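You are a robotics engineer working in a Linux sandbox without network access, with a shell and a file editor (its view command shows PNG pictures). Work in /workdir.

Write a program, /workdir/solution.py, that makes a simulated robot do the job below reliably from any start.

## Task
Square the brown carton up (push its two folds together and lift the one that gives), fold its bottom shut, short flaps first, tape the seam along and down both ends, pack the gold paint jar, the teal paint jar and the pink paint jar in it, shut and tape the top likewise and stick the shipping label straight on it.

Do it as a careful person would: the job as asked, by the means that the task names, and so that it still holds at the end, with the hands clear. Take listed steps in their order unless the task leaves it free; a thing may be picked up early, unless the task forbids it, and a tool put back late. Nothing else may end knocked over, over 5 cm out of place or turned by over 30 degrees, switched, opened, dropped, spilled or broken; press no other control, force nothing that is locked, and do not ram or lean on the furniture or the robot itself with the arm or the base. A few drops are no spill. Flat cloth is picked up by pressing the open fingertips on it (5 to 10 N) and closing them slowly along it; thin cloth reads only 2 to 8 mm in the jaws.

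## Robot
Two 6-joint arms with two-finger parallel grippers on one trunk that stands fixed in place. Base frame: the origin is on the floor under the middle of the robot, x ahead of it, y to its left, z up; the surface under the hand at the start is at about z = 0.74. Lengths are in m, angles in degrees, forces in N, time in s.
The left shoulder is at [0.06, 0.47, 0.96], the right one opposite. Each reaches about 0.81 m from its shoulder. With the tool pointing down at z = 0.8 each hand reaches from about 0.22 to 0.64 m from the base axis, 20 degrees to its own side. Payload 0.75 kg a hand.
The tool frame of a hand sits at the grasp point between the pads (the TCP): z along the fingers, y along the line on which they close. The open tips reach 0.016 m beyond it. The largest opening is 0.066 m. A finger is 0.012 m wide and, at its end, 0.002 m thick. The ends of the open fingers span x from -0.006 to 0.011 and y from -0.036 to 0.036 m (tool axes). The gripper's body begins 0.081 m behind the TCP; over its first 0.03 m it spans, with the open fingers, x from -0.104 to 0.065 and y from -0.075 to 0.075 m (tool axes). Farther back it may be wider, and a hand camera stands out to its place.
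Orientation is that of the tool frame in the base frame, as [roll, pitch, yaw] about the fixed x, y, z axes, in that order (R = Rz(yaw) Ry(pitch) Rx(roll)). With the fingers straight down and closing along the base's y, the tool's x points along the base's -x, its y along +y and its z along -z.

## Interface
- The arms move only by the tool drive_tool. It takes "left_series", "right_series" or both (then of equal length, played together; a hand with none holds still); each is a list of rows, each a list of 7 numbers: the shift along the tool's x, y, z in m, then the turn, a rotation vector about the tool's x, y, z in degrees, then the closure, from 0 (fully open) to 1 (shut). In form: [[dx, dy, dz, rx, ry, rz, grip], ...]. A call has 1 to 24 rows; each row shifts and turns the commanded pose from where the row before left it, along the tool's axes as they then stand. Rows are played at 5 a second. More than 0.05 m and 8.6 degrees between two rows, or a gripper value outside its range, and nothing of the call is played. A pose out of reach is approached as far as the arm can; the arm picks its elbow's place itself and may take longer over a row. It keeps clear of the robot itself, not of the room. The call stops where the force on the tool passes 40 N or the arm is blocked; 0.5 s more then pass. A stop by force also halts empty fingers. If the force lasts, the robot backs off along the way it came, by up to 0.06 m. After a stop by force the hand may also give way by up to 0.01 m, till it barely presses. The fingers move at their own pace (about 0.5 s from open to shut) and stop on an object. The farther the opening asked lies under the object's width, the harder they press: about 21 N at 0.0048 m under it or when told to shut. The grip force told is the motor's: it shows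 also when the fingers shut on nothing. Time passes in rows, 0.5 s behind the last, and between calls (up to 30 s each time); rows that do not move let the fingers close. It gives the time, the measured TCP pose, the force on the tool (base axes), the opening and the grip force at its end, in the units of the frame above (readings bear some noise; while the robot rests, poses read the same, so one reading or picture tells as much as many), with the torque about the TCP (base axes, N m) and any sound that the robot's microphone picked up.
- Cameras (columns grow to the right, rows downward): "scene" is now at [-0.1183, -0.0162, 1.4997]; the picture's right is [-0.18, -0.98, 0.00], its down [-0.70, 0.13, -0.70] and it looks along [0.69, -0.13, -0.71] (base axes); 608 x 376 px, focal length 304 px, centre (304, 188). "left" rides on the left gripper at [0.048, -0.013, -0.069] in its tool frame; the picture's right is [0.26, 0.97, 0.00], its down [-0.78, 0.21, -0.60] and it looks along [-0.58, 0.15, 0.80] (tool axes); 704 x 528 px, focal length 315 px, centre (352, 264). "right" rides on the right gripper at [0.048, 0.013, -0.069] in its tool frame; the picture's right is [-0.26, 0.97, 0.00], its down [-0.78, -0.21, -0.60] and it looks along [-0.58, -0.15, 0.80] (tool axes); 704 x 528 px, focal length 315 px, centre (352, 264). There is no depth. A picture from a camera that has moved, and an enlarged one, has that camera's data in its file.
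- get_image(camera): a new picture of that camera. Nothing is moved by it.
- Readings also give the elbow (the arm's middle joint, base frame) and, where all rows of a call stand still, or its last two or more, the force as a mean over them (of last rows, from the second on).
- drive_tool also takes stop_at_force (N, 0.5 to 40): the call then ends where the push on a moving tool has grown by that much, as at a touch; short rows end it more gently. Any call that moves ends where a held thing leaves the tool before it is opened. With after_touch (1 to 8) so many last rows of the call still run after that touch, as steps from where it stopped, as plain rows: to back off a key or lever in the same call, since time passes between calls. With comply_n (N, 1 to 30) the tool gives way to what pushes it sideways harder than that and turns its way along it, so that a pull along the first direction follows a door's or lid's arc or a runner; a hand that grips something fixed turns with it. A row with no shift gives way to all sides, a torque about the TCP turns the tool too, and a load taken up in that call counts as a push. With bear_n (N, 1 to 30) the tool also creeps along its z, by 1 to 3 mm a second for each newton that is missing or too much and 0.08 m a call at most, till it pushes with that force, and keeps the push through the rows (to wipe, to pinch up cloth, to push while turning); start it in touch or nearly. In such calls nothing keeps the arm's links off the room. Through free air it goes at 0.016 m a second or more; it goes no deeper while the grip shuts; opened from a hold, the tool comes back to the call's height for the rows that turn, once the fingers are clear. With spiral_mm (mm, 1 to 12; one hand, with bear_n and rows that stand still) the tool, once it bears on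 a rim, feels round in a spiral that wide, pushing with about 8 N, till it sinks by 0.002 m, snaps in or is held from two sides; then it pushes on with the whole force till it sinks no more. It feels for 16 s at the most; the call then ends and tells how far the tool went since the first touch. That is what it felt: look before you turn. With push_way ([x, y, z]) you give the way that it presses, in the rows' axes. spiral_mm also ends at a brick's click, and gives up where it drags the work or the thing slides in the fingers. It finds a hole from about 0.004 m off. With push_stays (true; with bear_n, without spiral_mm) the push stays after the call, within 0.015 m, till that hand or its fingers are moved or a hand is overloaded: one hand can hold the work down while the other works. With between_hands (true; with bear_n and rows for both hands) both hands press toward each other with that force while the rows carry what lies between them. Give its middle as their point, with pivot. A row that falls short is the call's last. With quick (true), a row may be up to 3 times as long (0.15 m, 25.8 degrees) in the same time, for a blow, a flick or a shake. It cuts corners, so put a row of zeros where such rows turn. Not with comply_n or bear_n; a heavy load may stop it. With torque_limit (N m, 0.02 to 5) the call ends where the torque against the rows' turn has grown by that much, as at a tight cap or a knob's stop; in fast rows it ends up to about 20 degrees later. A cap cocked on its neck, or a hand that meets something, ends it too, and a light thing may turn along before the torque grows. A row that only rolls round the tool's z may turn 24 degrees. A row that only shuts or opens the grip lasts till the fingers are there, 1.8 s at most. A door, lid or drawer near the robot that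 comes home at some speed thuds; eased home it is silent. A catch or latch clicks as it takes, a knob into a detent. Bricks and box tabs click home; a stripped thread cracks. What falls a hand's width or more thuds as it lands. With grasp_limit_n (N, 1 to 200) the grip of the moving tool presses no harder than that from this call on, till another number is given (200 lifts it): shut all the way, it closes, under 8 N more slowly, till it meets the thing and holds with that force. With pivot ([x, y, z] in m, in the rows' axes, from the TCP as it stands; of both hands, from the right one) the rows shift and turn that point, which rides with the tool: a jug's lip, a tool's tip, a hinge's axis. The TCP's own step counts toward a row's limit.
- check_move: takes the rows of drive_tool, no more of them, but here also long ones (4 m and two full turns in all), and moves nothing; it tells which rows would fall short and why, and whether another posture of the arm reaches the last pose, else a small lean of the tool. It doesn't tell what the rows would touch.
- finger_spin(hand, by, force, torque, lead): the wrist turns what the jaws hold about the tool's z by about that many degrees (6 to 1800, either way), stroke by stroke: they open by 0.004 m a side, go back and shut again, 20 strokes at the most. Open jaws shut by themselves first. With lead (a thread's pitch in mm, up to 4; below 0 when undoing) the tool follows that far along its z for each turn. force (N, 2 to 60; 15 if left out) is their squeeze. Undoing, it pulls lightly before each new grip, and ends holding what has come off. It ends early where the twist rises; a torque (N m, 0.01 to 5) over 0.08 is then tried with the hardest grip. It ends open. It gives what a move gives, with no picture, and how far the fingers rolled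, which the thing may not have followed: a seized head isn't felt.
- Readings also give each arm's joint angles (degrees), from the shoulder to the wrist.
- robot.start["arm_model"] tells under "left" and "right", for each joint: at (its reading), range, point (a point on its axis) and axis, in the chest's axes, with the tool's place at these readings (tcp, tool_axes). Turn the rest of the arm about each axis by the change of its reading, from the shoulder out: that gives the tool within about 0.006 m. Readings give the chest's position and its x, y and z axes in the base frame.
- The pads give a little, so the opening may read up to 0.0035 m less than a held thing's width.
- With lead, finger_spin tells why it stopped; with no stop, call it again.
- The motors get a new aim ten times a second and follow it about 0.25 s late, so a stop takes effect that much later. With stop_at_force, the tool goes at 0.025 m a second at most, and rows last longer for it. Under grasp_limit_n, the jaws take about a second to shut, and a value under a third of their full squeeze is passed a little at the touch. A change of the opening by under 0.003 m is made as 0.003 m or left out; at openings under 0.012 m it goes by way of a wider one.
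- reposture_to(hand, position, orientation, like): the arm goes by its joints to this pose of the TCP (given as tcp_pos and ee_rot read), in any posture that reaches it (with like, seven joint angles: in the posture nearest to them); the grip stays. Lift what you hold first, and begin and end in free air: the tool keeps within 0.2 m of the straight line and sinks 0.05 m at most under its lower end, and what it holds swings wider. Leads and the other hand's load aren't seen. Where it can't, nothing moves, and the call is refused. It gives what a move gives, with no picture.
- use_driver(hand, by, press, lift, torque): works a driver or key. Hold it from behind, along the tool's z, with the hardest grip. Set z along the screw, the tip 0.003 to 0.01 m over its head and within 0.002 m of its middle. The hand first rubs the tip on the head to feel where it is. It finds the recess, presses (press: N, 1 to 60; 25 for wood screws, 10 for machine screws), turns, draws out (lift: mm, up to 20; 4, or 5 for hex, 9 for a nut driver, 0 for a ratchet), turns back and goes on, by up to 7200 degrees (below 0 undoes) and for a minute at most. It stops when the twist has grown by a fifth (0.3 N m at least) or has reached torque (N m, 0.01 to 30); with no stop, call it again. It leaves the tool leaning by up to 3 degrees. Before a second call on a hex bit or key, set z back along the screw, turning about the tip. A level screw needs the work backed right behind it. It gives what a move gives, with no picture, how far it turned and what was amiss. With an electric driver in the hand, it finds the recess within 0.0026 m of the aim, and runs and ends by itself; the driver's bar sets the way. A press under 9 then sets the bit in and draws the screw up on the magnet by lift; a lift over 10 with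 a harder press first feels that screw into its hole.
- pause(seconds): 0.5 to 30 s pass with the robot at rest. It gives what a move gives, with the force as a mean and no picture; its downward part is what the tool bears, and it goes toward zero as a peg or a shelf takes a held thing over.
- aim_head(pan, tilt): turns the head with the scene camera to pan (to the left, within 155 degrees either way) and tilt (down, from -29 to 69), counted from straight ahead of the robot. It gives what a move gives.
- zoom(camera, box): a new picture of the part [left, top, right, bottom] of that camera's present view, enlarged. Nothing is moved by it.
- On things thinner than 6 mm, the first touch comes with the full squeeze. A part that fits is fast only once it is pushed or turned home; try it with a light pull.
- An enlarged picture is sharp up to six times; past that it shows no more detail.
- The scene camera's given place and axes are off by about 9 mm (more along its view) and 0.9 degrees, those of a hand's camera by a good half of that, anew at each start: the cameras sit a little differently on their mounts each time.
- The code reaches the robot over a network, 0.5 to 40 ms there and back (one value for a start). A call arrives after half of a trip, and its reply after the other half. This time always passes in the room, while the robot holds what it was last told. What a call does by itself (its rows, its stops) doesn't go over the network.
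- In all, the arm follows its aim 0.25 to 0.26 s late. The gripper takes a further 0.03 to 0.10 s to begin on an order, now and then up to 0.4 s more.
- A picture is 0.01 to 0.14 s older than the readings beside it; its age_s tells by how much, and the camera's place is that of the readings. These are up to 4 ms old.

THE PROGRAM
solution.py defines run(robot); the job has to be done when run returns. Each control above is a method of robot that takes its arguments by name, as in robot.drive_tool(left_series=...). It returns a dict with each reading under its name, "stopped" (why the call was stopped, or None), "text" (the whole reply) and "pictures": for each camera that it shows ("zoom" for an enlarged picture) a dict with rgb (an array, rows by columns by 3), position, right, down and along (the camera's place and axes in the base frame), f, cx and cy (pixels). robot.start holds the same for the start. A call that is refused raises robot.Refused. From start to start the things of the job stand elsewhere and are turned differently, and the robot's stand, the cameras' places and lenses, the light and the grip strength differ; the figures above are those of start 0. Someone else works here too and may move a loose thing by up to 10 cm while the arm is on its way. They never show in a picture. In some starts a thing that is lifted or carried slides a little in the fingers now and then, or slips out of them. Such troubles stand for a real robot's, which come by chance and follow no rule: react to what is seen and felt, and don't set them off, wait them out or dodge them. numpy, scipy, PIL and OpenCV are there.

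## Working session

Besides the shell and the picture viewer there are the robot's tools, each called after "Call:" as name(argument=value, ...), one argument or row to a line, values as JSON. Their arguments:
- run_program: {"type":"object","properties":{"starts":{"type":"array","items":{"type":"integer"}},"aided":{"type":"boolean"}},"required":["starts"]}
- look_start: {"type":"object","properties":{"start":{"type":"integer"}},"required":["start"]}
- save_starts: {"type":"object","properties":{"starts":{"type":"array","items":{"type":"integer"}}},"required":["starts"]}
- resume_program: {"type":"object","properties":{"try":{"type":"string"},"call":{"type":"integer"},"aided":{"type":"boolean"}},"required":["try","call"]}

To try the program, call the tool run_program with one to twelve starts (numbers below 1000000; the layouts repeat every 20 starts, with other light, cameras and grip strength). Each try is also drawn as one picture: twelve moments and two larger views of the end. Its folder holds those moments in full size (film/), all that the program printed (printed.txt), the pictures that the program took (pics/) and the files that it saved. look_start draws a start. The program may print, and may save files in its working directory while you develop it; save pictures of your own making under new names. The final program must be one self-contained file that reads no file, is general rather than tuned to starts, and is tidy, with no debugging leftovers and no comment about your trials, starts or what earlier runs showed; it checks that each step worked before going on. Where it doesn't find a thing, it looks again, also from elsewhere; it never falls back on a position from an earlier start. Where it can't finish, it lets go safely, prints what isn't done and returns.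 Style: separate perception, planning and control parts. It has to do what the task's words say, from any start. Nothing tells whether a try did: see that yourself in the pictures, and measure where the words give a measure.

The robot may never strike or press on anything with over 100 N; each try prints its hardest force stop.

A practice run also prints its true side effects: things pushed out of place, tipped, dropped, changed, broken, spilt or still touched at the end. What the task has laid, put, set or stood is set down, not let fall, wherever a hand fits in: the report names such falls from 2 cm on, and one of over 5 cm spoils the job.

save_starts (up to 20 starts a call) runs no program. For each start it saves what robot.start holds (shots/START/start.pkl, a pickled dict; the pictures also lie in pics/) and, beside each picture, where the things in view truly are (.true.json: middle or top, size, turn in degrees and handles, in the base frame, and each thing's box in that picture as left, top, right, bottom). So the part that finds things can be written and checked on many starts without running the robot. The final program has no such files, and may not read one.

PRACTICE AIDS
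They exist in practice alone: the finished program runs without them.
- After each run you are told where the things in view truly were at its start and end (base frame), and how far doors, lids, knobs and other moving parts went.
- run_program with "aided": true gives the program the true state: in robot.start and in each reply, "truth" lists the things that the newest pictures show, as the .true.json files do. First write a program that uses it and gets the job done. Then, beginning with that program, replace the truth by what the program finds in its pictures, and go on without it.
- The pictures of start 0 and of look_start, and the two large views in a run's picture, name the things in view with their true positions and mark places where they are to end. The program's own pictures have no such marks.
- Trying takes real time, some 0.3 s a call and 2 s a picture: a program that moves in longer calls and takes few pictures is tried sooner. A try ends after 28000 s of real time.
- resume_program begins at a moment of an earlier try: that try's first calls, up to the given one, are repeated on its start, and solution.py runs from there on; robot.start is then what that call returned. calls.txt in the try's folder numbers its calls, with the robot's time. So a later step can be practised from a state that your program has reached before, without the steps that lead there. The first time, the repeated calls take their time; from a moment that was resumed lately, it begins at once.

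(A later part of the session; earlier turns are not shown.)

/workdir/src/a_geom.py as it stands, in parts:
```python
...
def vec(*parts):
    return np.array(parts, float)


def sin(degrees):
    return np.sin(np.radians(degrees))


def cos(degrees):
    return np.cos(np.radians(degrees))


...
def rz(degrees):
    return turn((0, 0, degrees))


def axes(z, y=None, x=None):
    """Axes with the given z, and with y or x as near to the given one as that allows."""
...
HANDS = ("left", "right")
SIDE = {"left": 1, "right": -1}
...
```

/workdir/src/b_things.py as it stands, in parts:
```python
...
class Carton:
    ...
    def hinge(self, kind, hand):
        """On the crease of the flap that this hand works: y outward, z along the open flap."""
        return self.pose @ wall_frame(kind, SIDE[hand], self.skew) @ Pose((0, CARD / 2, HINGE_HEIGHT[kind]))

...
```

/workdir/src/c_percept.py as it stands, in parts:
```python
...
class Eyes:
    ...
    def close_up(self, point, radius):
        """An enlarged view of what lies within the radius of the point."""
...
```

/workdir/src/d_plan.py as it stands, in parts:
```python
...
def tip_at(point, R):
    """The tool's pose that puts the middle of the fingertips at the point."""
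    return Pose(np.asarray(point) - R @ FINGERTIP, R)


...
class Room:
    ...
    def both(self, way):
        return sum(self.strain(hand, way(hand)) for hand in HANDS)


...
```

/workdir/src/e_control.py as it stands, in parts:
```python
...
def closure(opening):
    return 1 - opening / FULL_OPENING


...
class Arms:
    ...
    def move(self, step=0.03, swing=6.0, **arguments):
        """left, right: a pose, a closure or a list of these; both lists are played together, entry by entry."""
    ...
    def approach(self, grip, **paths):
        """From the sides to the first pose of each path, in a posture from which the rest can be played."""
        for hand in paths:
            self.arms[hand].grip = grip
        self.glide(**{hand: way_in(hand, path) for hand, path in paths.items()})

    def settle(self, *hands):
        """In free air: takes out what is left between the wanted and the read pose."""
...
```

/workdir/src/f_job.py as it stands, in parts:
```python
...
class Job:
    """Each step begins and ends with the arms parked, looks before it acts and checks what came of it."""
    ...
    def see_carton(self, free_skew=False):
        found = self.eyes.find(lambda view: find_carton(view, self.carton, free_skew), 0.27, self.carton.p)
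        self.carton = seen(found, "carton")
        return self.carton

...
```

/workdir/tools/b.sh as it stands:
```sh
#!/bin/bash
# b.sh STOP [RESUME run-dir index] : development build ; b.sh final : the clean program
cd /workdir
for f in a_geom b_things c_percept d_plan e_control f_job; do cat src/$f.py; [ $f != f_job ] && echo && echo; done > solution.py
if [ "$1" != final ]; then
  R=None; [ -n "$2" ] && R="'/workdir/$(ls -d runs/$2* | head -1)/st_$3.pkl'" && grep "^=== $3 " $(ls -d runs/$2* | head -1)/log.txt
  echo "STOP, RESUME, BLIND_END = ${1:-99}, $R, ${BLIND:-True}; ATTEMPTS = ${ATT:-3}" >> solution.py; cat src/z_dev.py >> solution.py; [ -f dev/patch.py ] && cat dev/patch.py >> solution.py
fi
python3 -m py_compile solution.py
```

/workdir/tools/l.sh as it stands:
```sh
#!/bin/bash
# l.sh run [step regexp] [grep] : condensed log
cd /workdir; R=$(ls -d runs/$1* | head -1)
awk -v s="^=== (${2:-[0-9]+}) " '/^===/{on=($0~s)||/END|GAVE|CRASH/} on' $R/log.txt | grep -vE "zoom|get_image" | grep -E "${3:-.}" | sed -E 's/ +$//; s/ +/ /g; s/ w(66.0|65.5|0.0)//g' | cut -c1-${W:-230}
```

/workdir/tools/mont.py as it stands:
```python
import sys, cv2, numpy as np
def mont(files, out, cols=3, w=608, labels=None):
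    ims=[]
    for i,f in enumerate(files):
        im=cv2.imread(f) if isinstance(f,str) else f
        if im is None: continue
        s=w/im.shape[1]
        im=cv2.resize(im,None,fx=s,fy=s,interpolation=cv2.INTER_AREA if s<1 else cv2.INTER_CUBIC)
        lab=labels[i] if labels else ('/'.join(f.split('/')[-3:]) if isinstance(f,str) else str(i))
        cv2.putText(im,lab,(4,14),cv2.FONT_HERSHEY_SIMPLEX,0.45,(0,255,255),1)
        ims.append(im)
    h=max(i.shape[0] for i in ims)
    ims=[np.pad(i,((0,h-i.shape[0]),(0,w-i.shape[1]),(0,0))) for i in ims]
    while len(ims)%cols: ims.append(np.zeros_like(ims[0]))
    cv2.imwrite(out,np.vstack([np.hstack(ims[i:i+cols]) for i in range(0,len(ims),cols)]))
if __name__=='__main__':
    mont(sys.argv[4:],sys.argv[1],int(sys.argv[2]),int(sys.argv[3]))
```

```bash
cd /workdir; tools/l.sh 089 "7|8" "\|\| C|>>|!!|===" | tail -32
```

```text
>> saw carton [380 -90] h52.8 roll0 sk4.5
=== 8 fold the bottom's short flaps (after call 145, t=260.4, real 126)
>> saw carton [380 -90] h52.8 roll0 sk4.5
#150 fold_shorts:1612 |l p[255 11 1016] e[0 1 -2] F[0 -2 4] w50.0 |r p[501 -191 1017] e[0 -1 0] F[-20 -9 -7] w49.8 || C[381 -89 864] hrt[52 0 0] sk2
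#151 fold_shorts:1613 |l p[263 5 971] e[1 2 -1] F[0 -1 4] w50.0 |r p[498 -184 974] e[1 -1 1] F[22 11 3] w49.8 || C[380 -89 864] hrt[52 0 0] sk2
#154 fold_shorts:1616 |l p[314 -43 955] e[-1 0 -3] F[6 -15 -2] w50.0 |r p[444 -136 958] e[0 0 0] F[-14 -9 -4] w49.8 || C[381 -97 876] hrt[125 4 2] sk44
#155 fold_shorts:1616 |l p[295 -26 1031] e[-1 1 0] F[1 -2 -6] w50.0 |r p[463 -153 1029] e[0 0 -2] F[-20 -10 -8] w49.8 || C[361 -84 864] hrt[111 0 0] sk29
>> saw carton [335 -96] h7.8 roll0 sk4.5
#162 fold_shorts:1625 |l p[411 223 1110] e[-3 2 3] F[-10 6 -6] |r p[446 -350 1099] e[0 -1 1] F[0 0 5] w65.8 || C[362 -84 864] hrt[111 0 0] sk29
#163 fold_shorts:1625 |l p[303 0 1008] e[-2 0 10] F[-10 14 2] w65.8 |r p[366 -191 1001] e[0 1 3] F[3 2 5] w65.8 || C[362 -85 864] hrt[111 0 0] sk29 bbf=4
#164 fold_shorts:1626 |l p[304 -1 1006] e[-1 -1 28] r[-3 -1 0] F[8 -14 18] |r p[366 -192 979] e[-1 0 1] F[2 1 5] w65.8 || C[362 -86 864] hrt[111 0 0] sk29 bbf=5
#165 fold_shorts:1627 |l p[304 -2 1006] e[-1 -3 27] r[-3 -2 0] F[-13 18 23] || C[362 -86 864] hrt[111 0 0] sk29 bbf=7
#166 fold_shorts:1627 |l p[304 -3 1006] e[0 -3 28] r[-3 -2 0] F[-5 9 -1] w65.8 || C[362 -85 864] hrt[111 0 0] sk29 bbf=8
#166 !! stopped in row 1 (left hand): the force on the tool passed its limit at 40 N (the readings are from after the stop); the commanded pose is now the measured one
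>> SAYS Trying to fold the bottom's short flaps: a hand met something.
#168 let_go:1760 |l p[310 7 1027] e[-2 7 -18] F[4 -6 -2] |r p[359 -192 1024] e[1 0 7] F[0 -1 -7] w65.8 || C[363 -86 864] hrt[111 0 0] sk30
>> saw carton [336 -96] h8.1 roll0 sk4.5
#177 fold_shorts:1612 |l p[317 60 1019] e[-1 -2 1] F[1 0 4] w50.0 |r p[357 -256 1019] e[2 -2 1] F[2 1 5] w49.8 || C[363 -86 864] hrt[111 0 0] sk30
#181 fold_shorts:1616 |l p[323 -17 958] e[0 1 1] F[9 -12 -1] w50.0 |r p[351 -176 958] e[0 0 0] F[3 4 -4] w49.8 || C[387 -102 867] hrt[93 3 0] sk42
#182 fold_shorts:1616 |l p[322 8 1032] e[1 1 1] F[0 -1 -6] w50.0 |r p[352 -202 1030] e[0 -1 -1] F[-1 1 -6] w49.8 || C[396 -116 864] hrt[92 0 0] sk32
>> saw carton [382 -118] h86.9 roll0 sk4.5
#189 fold_shorts:1625 |l p[343 35 1074] e[1 1 0] F[-9 12 -8] |r p[496 -204 1075] e[-1 -3 1] F[-15 -7 -7] w65.8 || C[396 -115 864] hrt[92 0 0] sk32
#190 fold_shorts:1625 |l p[263 -88 984] e[-2 2 3] F[-8 18 -4] |r p[483 -105 1001] e[1 0 3] F[-6 -4 0] w65.8 || C[401 -119 864] hrt[93 0 0] sk31 lbf=3
#191 fold_shorts:1626 |l p[264 -96 970] e[-17 33 -8] F[-6 12 0] w65.8 |r p[483 -106 1000] e[1 0 22] F[14 10 13] w65.8 || C[401 -125 864] hrt[95 0 0] sk33 lbf=6
#192 fold_shorts:1627 |l p[268 -96 965] e[-14 34 -13] F[-8 19 -3] w65.8 |r p[485 -104 999] e[3 1 21] r[2 -3 0] F[7 4 30] || C[404 -126 866] hrt[96 -1 -1] sk34 lbf=5
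#193 fold_shorts:1627 |l p[269 -95 964] e[-12 35 -14] F[-3 9 -2] |r p[481 -104 999] e[0 1 21] r[2 -2 0] F[-7 -6 29] || C[407 -129 868] hrt[96 -2 -2] sk34 bbf=-4 rbf=10
#194 fold_shorts:1628 |l p[270 -95 951] e[-1 33 53] F[4 -9 0] |r p[482 -104 993] e[-9 3 95] r[2 -2 1] F[-7 -5 -2] w65.8 || C[426 -104 875] hrt[81 -1 -6] sk8 rbf=29
#194 !! stopped in row 3 (right hand): the force on the tool passed its limit at 40 N (the readings are from after the stop); the commanded pose is now the measured one
>> SAYS Trying to fold the bottom's short flaps: a hand met something.
#195 let_go:1759 |l p[271 -95 959] e[1 1 8] F[3 -8 -3] |r p[481 -104 993] e[-2 0 0] F[12 9 14] w65.8 || C[426 -105 875] hrt[81 -1 -6] sk8 rbf=30
#196 let_go:1760 |l p[271 -79 1014] e[0 9 24] F[-1 -1 -5] |r p[476 -113 1020] e[-4 0 -12] F[0 0 -6] w65.8 || C[422 -106 864] hrt[83 0 0] sk9 rbf=16
=== GAVE UP
```

```bash
cd /workdir; echo "MOST_ROWS=3" > dev/patch.py; ATT=1 tools/b.sh 8 089 8; tools/l.sh 089 "7" ">>"
```

```text
=== 8 fold the bottom's short flaps (after call 145, t=260.4, real 126)
>> saw carton [396 14] h49.8 roll0 sk39.5
>> plan_taping C[378 -88]h52 strain 0.48 (1s)
>> plan_overbending C[385 -50]h-4 strain 0.00 (0s)
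>> saw carton [374 -96] h55.8 roll0 sk7.5
>> SAYS Trying to square the carton: the carton is not square.
>> saw carton [374 -96] h55.8 roll0 sk7.5
>> plan_taping C[378 -88]h52 strain 0.48 (1s)
>> plan_overbending C[385 -50]h-6 strain 0.00 (0s)
>> saw carton [380 -90] h52.8 roll0 sk4.5
```

Call:
resume_program(
  try="runs/089_start10",
  call=145,
  aided=true,
)

```text
start 10: the program ran to its end; ended at 349 s after 85 calls; force stops 1, the hardest at 46 N; side effects: none; picture: runs/090_start10/film.png
truly, at the start (base frame, m): brown carton middle [0.402, 0.021, 0.742], turned -88.0 degrees; gold paint jar middle [0.402, 0.213, 0.772], turned -104.0 degrees; brown carton inside top [0.36, 0.02, 0.818], turned -88.0 degrees; teal paint jar middle [0.441, 0.288, 0.772], turned -21.0 degrees; pink paint jar middle [0.544, 0.166, 0.772], turned 41.0 degrees; shipping label middle [0.601, 0.278, 0.815], turned -87.0 degrees; brown carton back bottom flap middle [0.32, -0.131, 0.751], turned to 0.0 degrees (shut 90.0, open 0.0); brown carton back wall middle [0.406, -0.129, 0.751], turned to 178.0 degrees (shut 90.0, open 0.0); brown carton front bottom flap middle [0.316, 0.019, 0.742], turned to 0.0 degrees (shut 90.0, open 0.0); brown carton left bottom flap middle [0.319, 0.054, 0.748], turned to 0.0 degrees (shut 90.0, open 0.0); brown carton left wall middle [0.401, 0.056, 0.748], turned to 2.0 degrees (shut 90.0, open 0.0); brown carton back top flap middle [0.492, -0.127, 0.751], turned to 0.0 degrees (shut 90.0, open 0.0); brown carton front top flap middle [0.488, 0.023, 0.742], turned to 0.0 degrees (shut 90.0, open 0.0); brown carton left top flap middle [0.484, 0.058, 0.748], turned to 0.0 degrees (shut 90.0, open 0.0); purple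 t-shirt middle [0.449, 0.453, 0.761], its own corners (two of the hem, then the upper outer ends) [[0.406, 0.445, 0.745], [0.392, 0.472, 0.742], [0.435, 0.408, 0.741], [0.392, 0.527, 0.741]], the middle of its top edge [0.488, 0.442, 0.746], 27% lying open; label feeder middle [0.627, 0.279, 0.777], turned -87.0 degrees
truly, at the end (base frame, m): brown carton middle [0.37, -0.169, 0.864], turned 25.0 degrees; shipping label middle [0.601, 0.278, 0.815], turned -87.0 degrees
truly, parts that move: brown carton back bottom flap turns from 90 (shut) to 0 (open) degrees: 0 at the start, -1 to 8 on the way, 1.1 at the end; brown carton back wall turns from 90 (shut) to 0 (open) degrees: 178 at the start, 60.6 to 178 on the way, 119.7 at the end; brown carton front bottom flap turns from 90 (shut) to 0 (open) degrees: 0 at the start, -1.4 to 0.3 on the way, -1.2 at the end; brown carton left bottom flap turns from 90 (shut) to 0 (open) degrees: 0 at the start, -10 to 6 on the way, 0.9 at the end; brown carton left wall turns from 90 (shut) to 0 (open) degrees: 2 at the start, 2 to 119.4 on the way, 60.3 at the end; brown carton back top flap turns from 90 (shut) to 0 (open) degrees: 0 at the start, -1.9 to 0.5 on the way, -0.2 at the end; brown carton front top flap turns from 90 (shut) to 0 (open) degrees: 0 at the start, -1 to 2.8 on the way, 1.7 at the end; brown carton left top flap turns from 90 (shut) to 0 (open) degrees: 0 at the start, 0 to 0 on the way, 0 at the end
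Trying to fold the bottom's short flaps: a hand met something.
```

```bash
cd /workdir; tools/l.sh 090 "8" "fold_shorts:161[3-7]" | head -14; python3 tools/mont.py v/a.png 2 700 $(ls runs/090_start10/pics/*zoom.png | head -2)
```

```text
#170 fold_shorts:1613 |l p[264 8 977] e[1 3 -1] F[0 -1 5] w50.0 |r p[499 -185 978] e[1 -1 0] F[23 10 4] w49.8
#171 fold_shorts:1613 |l p[264 7 971] e[1 2 -1] F[0 -1 4] w50.0 |r p[498 -184 974] e[1 0 1] F[23 8 4] w49.8 || C[380 -89 864] hrt[52 0 0] sk2
#174 fold_shorts:1616 |l p[278 -7 972] e[0 2 -1] F[-5 11 -3] w50.0 |r p[485 -172 974] e[2 -1 1] F[21 9 4] w49.8 || C[383 -90 864] hrt[52 0 0] sk4
#175 fold_shorts:1616 |l p[290 -19 973] e[-2 1 -1] F[-5 12 -3] w50.0 |r p[472 -162 976] e[3 -4 2] F[20 8 4] w49.8 || C[376 -98 864] hrt[73 0 0] sk27 lbf=6 rbf=5
#176 fold_shorts:1616 |l p[304 -35 968] e[-2 0 1] F[-6 12 -1] w50.0 |r p[456 -147 969] e[2 -2 1] F[17 9 2] w49.8 || C[387 -84 864] hrt[96 0 0] sk46 rbf=4
#177 fold_shorts:1616 |l p[316 -47 953] e[-3 -1 0] F[-7 13 -1] w50.0 |r p[444 -135 959] e[3 -2 5] F[18 8 5] w50.0 || C[396 -76 864] hrt[106 0 0] sk56
#178 fold_shorts:1616 |l p[321 -53 933] e[-5 -2 1] F[-3 1 4] w49.5 |r p[438 -128 943] e[3 -1 11] F[9 3 7] w50.3 || C[395 -78 864] hrt[110 0 0] sk63
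#179 fold_shorts:1616 |l p[328 -51 923] e[1 1 -1] F[-2 -1 -6] w50.0 |r p[436 -127 931] e[1 0 7] F[0 -1 -2] w49.8 || C[383 -91 865] hrt[127 0 0] sk57
#180 fold_shorts:1616 |l p[323 -49 939] e[-1 1 -2] F[6 -14 0] w50.0 |r p[438 -130 941] e[0 0 0] F[-2 -1 -7] w49.8 || C[380 -96 867] hrt[130 2 1] sk52
#181 fold_shorts:1616 |l p[315 -41 954] e[-1 1 -3] F[6 -14 -1] w50.0 |r p[446 -137 959] e[1 -1 1] F[-15 -10 -4] w49.8 || C[384 -97 877] hrt[124 5 3] sk44
#182 fold_shorts:1616 |l p[307 -34 972] e[0 1 -2] F[2 -6 -4] w50.0 |r p[454 -145 972] e[1 -1 -2] F[-16 -9 -4] w49.8 || C[382 -96 888] hrt[120 4 2] sk37
#183 fold_shorts:1616 |l p[303 -31 993] e[-1 1 -2] F[0 -1 -6] w50.0 |r p[458 -148 994] e[0 -1 -1] F[-18 -9 -6] w49.8 || C[372 -89 867] hrt[117 -2 -1] sk32
#184 fold_shorts:1616 |l p[299 -27 1016] e[-1 1 -1] F[2 -2 -6] w50.0 |r p[461 -150 1016] e[-1 1 -1] F[-19 -9 -8] w49.8 || C[371 -87 864] hrt[117 0 0] sk32
#185 fold_shorts:1616 |l p[296 -25 1030] e[-1 1 -1] F[1 0 -6] w50.0 |r p[464 -153 1029] e[0 0 -2] F[-20 -10 -8] w49.8
```

View /workdir/v/a.png

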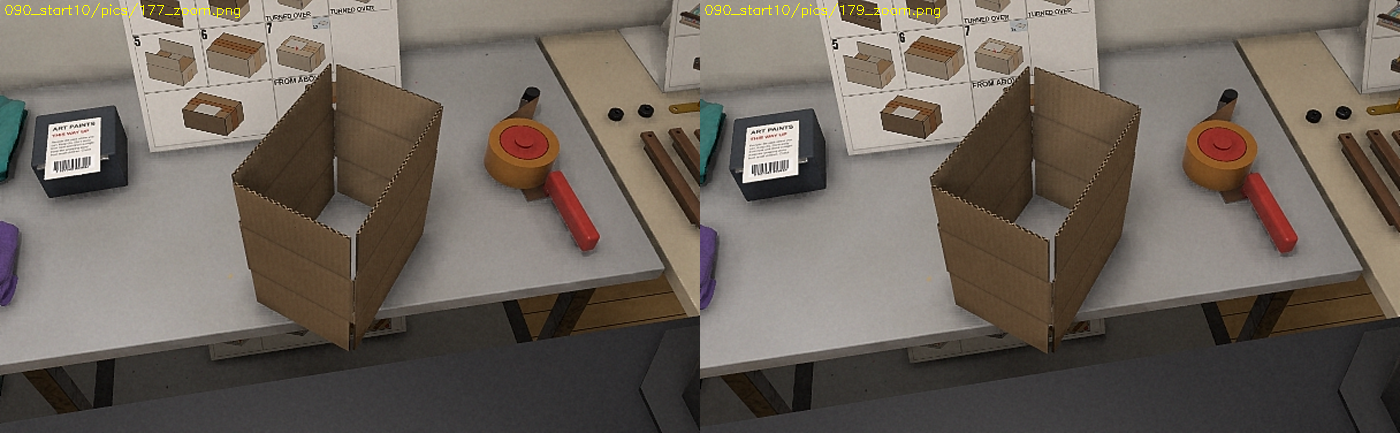

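```bash
cd /workdir; cat > dev/patch.py <<'E'
MOST_ROWS=4
CLAMP=False
def fold_shorts(self):
    arms, carton = self.arms, self.see_carton()
    def P(hand, a, w, r=.05, up=0., beta=22):
        s=SIDE[hand]; R=rz(5*s)@axes((0,-sin(beta),-cos(beta)), y=(0,s,0)); out=s*R[:,1]
        point=vec(.008, -r*sin(a)+.0018*cos(a), r*cos(a)+.0018*sin(a)+up)
        return carton.hinge('short',hand)@tip_at(point-w/2*out,R)
    arms.approach(closure(.045), **both(lambda h:[P(h,-15,.045,up=.06),P(h,97,.045)]))
    arms.move(**both(lambda h:P(h,-15,.045,up=.04))); arms.settle(*HANDS)
    arms.move(**both(lambda h:P(h,-15,.045)),step=.012)
    arms.move(**both(lambda h:[P(h,a,.045) for a in (0,15,30,45,60,75,90,97)]),step=.008)
    self.eyes.close_up(carton.p,.27)
    arms.move(**both(lambda h:[P(h,a,.045) for a in (80,60,40)]+[P(h,30,.045,up=.06)]),step=.012)
Job.fold_shorts=fold_shorts
E
ATT=1 tools/b.sh 8 089 8
```

```text
=== 8 fold the bottom's short flaps (after call 145, t=260.4, real 126)
```

Call:
resume_program(
  try="runs/089_start10",
  call=145,
  aided=true,
)

```text
start 10: the program ran to its end; ended at 289 s after 25 calls; force stops 0; side effects: none; picture: runs/091_start10/film.png
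truly, at the start (base frame, m): brown carton middle [0.402, 0.021, 0.742], turned -88.0 degrees; gold paint jar middle [0.402, 0.213, 0.772], turned -104.0 degrees; brown carton inside top [0.36, 0.02, 0.818], turned -88.0 degrees; teal paint jar middle [0.441, 0.288, 0.772], turned -21.0 degrees; pink paint jar middle [0.544, 0.166, 0.772], turned 41.0 degrees; shipping label middle [0.601, 0.278, 0.815], turned -87.0 degrees; brown carton back bottom flap middle [0.32, -0.131, 0.751], turned to 0.0 degrees (shut 90.0, open 0.0); brown carton back wall middle [0.406, -0.129, 0.751], turned to 178.0 degrees (shut 90.0, open 0.0); brown carton front bottom flap middle [0.316, 0.019, 0.742], turned to 0.0 degrees (shut 90.0, open 0.0); brown carton left bottom flap middle [0.319, 0.054, 0.748], turned to 0.0 degrees (shut 90.0, open 0.0); brown carton left wall middle [0.401, 0.056, 0.748], turned to 2.0 degrees (shut 90.0, open 0.0); brown carton back top flap middle [0.492, -0.127, 0.751], turned to 0.0 degrees (shut 90.0, open 0.0); brown carton front top flap middle [0.488, 0.023, 0.742], turned to 0.0 degrees (shut 90.0, open 0.0); brown carton left top flap middle [0.484, 0.058, 0.748], turned to 0.0 degrees (shut 90.0, open 0.0); purple t-shirt middle [0.449, 0.453, 0.761], its own corners (two of the hem, then the upper outer ends) [[0.406, 0.445, 0.745], [0.392, 0.472, 0.742], [0.435, 0.408, 0.741], [0.392, 0.527, 0.741]], the middle of its top edge [0.488, 0.442, 0.746], 27% lying open; label feeder middle [0.627, 0.279, 0.777], turned -87.0 degrees
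truly, at the end (base frame, m): brown carton middle [0.336, -0.153, 0.864], turned -37.0 degrees; gold paint jar middle [0.351, 0.62, 0.772], turned -41.0 degrees; brown carton inside top [0.382, -0.091, 0.906], turned -37.0 degrees; teal paint jar middle [0.351, 0.721, 0.772], turned 44.0 degrees; shipping label middle [0.601, 0.278, 0.815], turned -87.0 degrees; brown carton right bottom flap middle [0.451, -0.141, 0.932], turned to 51.9 degrees (shut 90.0, open 0.0); brown carton left bottom flap middle [0.317, -0.044, 0.934], turned to 48.2 degrees (shut 90.0, open 0.0); brown carton back bottom flap middle [0.433, -0.032, 0.95], turned to -1.4 degrees (shut 90.0, open 0.0); brown carton front bottom flap middle [0.336, -0.153, 0.95], turned to -1.4 degrees (shut 90.0, open 0.0); brown carton right wall middle [0.474, -0.159, 0.864], turned to 87.7 degrees (shut 90.0, open 0.0); brown carton left wall middle [0.295, -0.026, 0.864], turned to 87.7 degrees (shut 90.0, open 0.0); brown carton back wall middle [0.432, -0.033, 0.864], turned to 92.3 degrees (shut 90.0, open 0.0); brown carton right top flap middle [0.474, -0.159, 0.782], turned to -0.0 degrees (shut 90.0, open 0.0); brown carton left top flap middle [0.295, -0.026, 0.782], turned to 0.0 degrees (shut 90.0, open 0.0); brown carton back top flap middle [0.432, -0.033, 0.778], turned to 1.3 degrees (shut 90.0, open 0.0); brown carton front top flap middle [0.337, -0.152, 0.778], turned to 0.6 degrees (shut 90.0, open 0.0)
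truly, parts that move: brown carton back bottom flap turns from 90 (shut) to 0 (open) degrees: 0 at the start, -6 to 0 on the way, -1.4 at the end; brown carton back wall turns from 90 (shut) to 0 (open) degrees: 178 at the start, 92.3 to 178 on the way, 92.3 at the end; brown carton front bottom flap turns from 90 (shut) to 0 (open) degrees: 0 at the start, -5.1 to 0.3 on the way, -1.4 at the end; brown carton left bottom flap turns from 90 (shut) to 0 (open) degrees: 0 at the start, -0.7 to 93.6 on the way, 48.2 at the end; brown carton left wall turns from 90 (shut) to 0 (open) degrees: 2 at the start, 2 to 87.7 on the way, 87.7 at the end; brown carton back top flap turns from 90 (shut) to 0 (open) degrees: 0 at the start, 0 to 1.5 on the way, 1.3 at the end; brown carton front top flap turns from 90 (shut) to 0 (open) degrees: 0 at the start, 0 to 0.9 on the way, 0.6 at the end; brown carton left top flap turns from 90 (shut) to 0 (open) degrees: 0 at the start, 0 to 0 on the way, 0 at the end
```

```bash
cd /workdir; tools/l.sh 091 "8" "\|\| C|>>|!!" | tail -16
```

```text
>> saw carton [380 -90] h52.4 roll0 sk4.5
#152 fold_shorts:1921 |l p[512 308 1137] e[0 0 -1] F[-10 4 -6] w45.0 |r p[473 -393 1134] e[0 0 1] F[-13 0 -8] w44.7 || C[381 -89 864] hrt[52 0 0] sk2
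#155 fold_shorts:1921 |l p[299 -13 1040] e[-1 0 2] F[0 0 2] w45.0 |r p[466 -164 1038] e[0 -2 -1] F[-18 -10 -8] w44.7 || C[380 -89 864] hrt[52 0 0] sk2
#156 fold_shorts:1922 |l p[298 -12 1018] e[-1 1 0] F[1 -5 4] w45.0 |r p[466 -163 1020] e[0 -1 1] F[15 7 3] w44.7 || C[381 -89 864] hrt[52 0 0] sk2
#157 fold_shorts:1923 |l p[298 -13 983] e[-1 0 -1] F[1 -2 4] w45.0 |r p[466 -162 987] e[1 -1 3] F[16 9 4] w44.7 || C[380 -89 864] hrt[52 0 0] sk2
#158 fold_shorts:1923 |l p[298 -13 977] e[-1 0 -1] F[0 -2 4] w45.0 |r p[466 -162 980] e[0 -1 2] F[16 9 4] w44.7 || C[381 -89 864] hrt[52 0 0] sk2
#159 fold_shorts:1924 |l p[314 -31 979] e[-4 -1 0] F[-9 16 -2] w45.7 |r p[454 -151 979] e[7 -7 0] F[21 7 4] w45.5 || C[384 -93 864] hrt[53 0 0] sk6 lbf=12 rbf=11
#160 fold_shorts:1924 |l p[331 -46 969] e[-5 -1 2] F[-10 18 -1] w46.0 |r p[440 -137 971] e[10 -9 4] F[19 4 4] w46.0 || C[383 -93 864] hrt[53 0 0] sk6 lbf=41 rbf=38
#161 fold_shorts:1924 |l p[342 -55 953] e[-4 -1 8] F[-10 19 6] w46.0 |r p[430 -129 953] e[11 -9 8] F[13 0 10] w45.5 || C[384 -94 864] hrt[53 0 0] sk5 bbf=-6 fbf=-5 lbf=64 rbf=67
#162 fold_shorts:1924 |l p[348 -56 930] e[1 0 4] F[1 -2 7] w44.5 |r p[423 -121 929] e[5 -3 3] F[5 1 8] w45.0 || C[385 -92 864] hrt[54 0 0] sk3 lbf=92 rbf=99
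#165 fold_shorts:1926 |l p[342 -51 958] e[0 0 1] F[8 -17 0] w45.0 |r p[424 -125 959] e[1 -2 2] F[-1 -1 -5] w44.7 || C[384 -93 864] hrt[53 0 0] sk2 lbf=58 rbf=65
#166 fold_shorts:1926 |l p[331 -42 992] e[0 0 0] F[1 0 -5] w45.0 |r p[433 -134 994] e[0 -2 3] F[-10 -6 -6] w44.7 || C[384 -93 864] hrt[53 0 0] sk2 lbf=48 rbf=52
```

```bash
cd /workdir && wc -l src/*.py dev/*.py && cat dev/patch.py && cat tools/b.sh
```

```text
   176 src/a_geom.py
   128 src/b_things.py
   338 src/c_percept.py
   477 src/d_plan.py
   181 src/e_control.py
   469 src/f_job.py
   132 src/z_dev.py
   335 dev/common.py
   123 dev/lib.py
    35 dev/opening.py
    15 dev/patch.py
    24 dev/run.py
    15 dev/x.py
  2448 total
MOST_ROWS=4
CLAMP=False
def fold_shorts(self):
    arms, carton = self.arms, self.see_carton()
    def P(hand, a, w, r=.05, up=0., beta=22):
        s=SIDE[hand]; R=rz(5*s)@axes((0,-sin(beta),-cos(beta)), y=(0,s,0)); out=s*R[:,1]
        point=vec(.008, -r*sin(a)+.0018*cos(a), r*cos(a)+.0018*sin(a)+up)
        return carton.hinge('short',hand)@tip_at(point-w/2*out,R)
    arms.approach(closure(.045), **both(lambda h:[P(h,-15,.045,up=.06),P(h,97,.045)]))
    arms.move(**both(lambda h:P(h,-15,.045,up=.04))); arms.settle(*HANDS)
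    arms.move(**both(lambda h:P(h,-15,.045)),step=.012)
    arms.move(**both(lambda h:[P(h,a,.045) for a in (0,15,30,45,60,75,90,97)]),step=.008)
    self.eyes.close_up(carton.p,.27)
    arms.move(**both(lambda h:[P(h,a,.045) for a in (80,60,40)]+[P(h,30,.045,up=.06)]),step=.012)
Job.fold_shorts=fold_shorts
#!/bin/bash
# b.sh STOP [RESUME run-dir index] : development build ; b.sh final : the clean program
cd /workdir
for f in a_geom b_things c_percept d_plan e_control f_job; do cat src/$f.py; [ $f != f_job ] && echo && echo; done > solution.py
if [ "$1" != final ]; then
  R=None; [ -n "$2" ] && R="'/workdir/$(ls -d runs/$2* | head -1)/st_$3.pkl'" && grep "^=== $3 " $(ls -d runs/$2* | head -1)/log.txt
  echo "STOP, RESUME, BLIND_END = ${1:-99}, $R, ${BLIND:-True}; ATTEMPTS = ${ATT:-3}" >> solution.py; cat src/z_dev.py >> solution.py; [ -f dev/patch.py ] && cat dev/patch.py >> solution.py
fi
python3 -m py_compile solution.py
```

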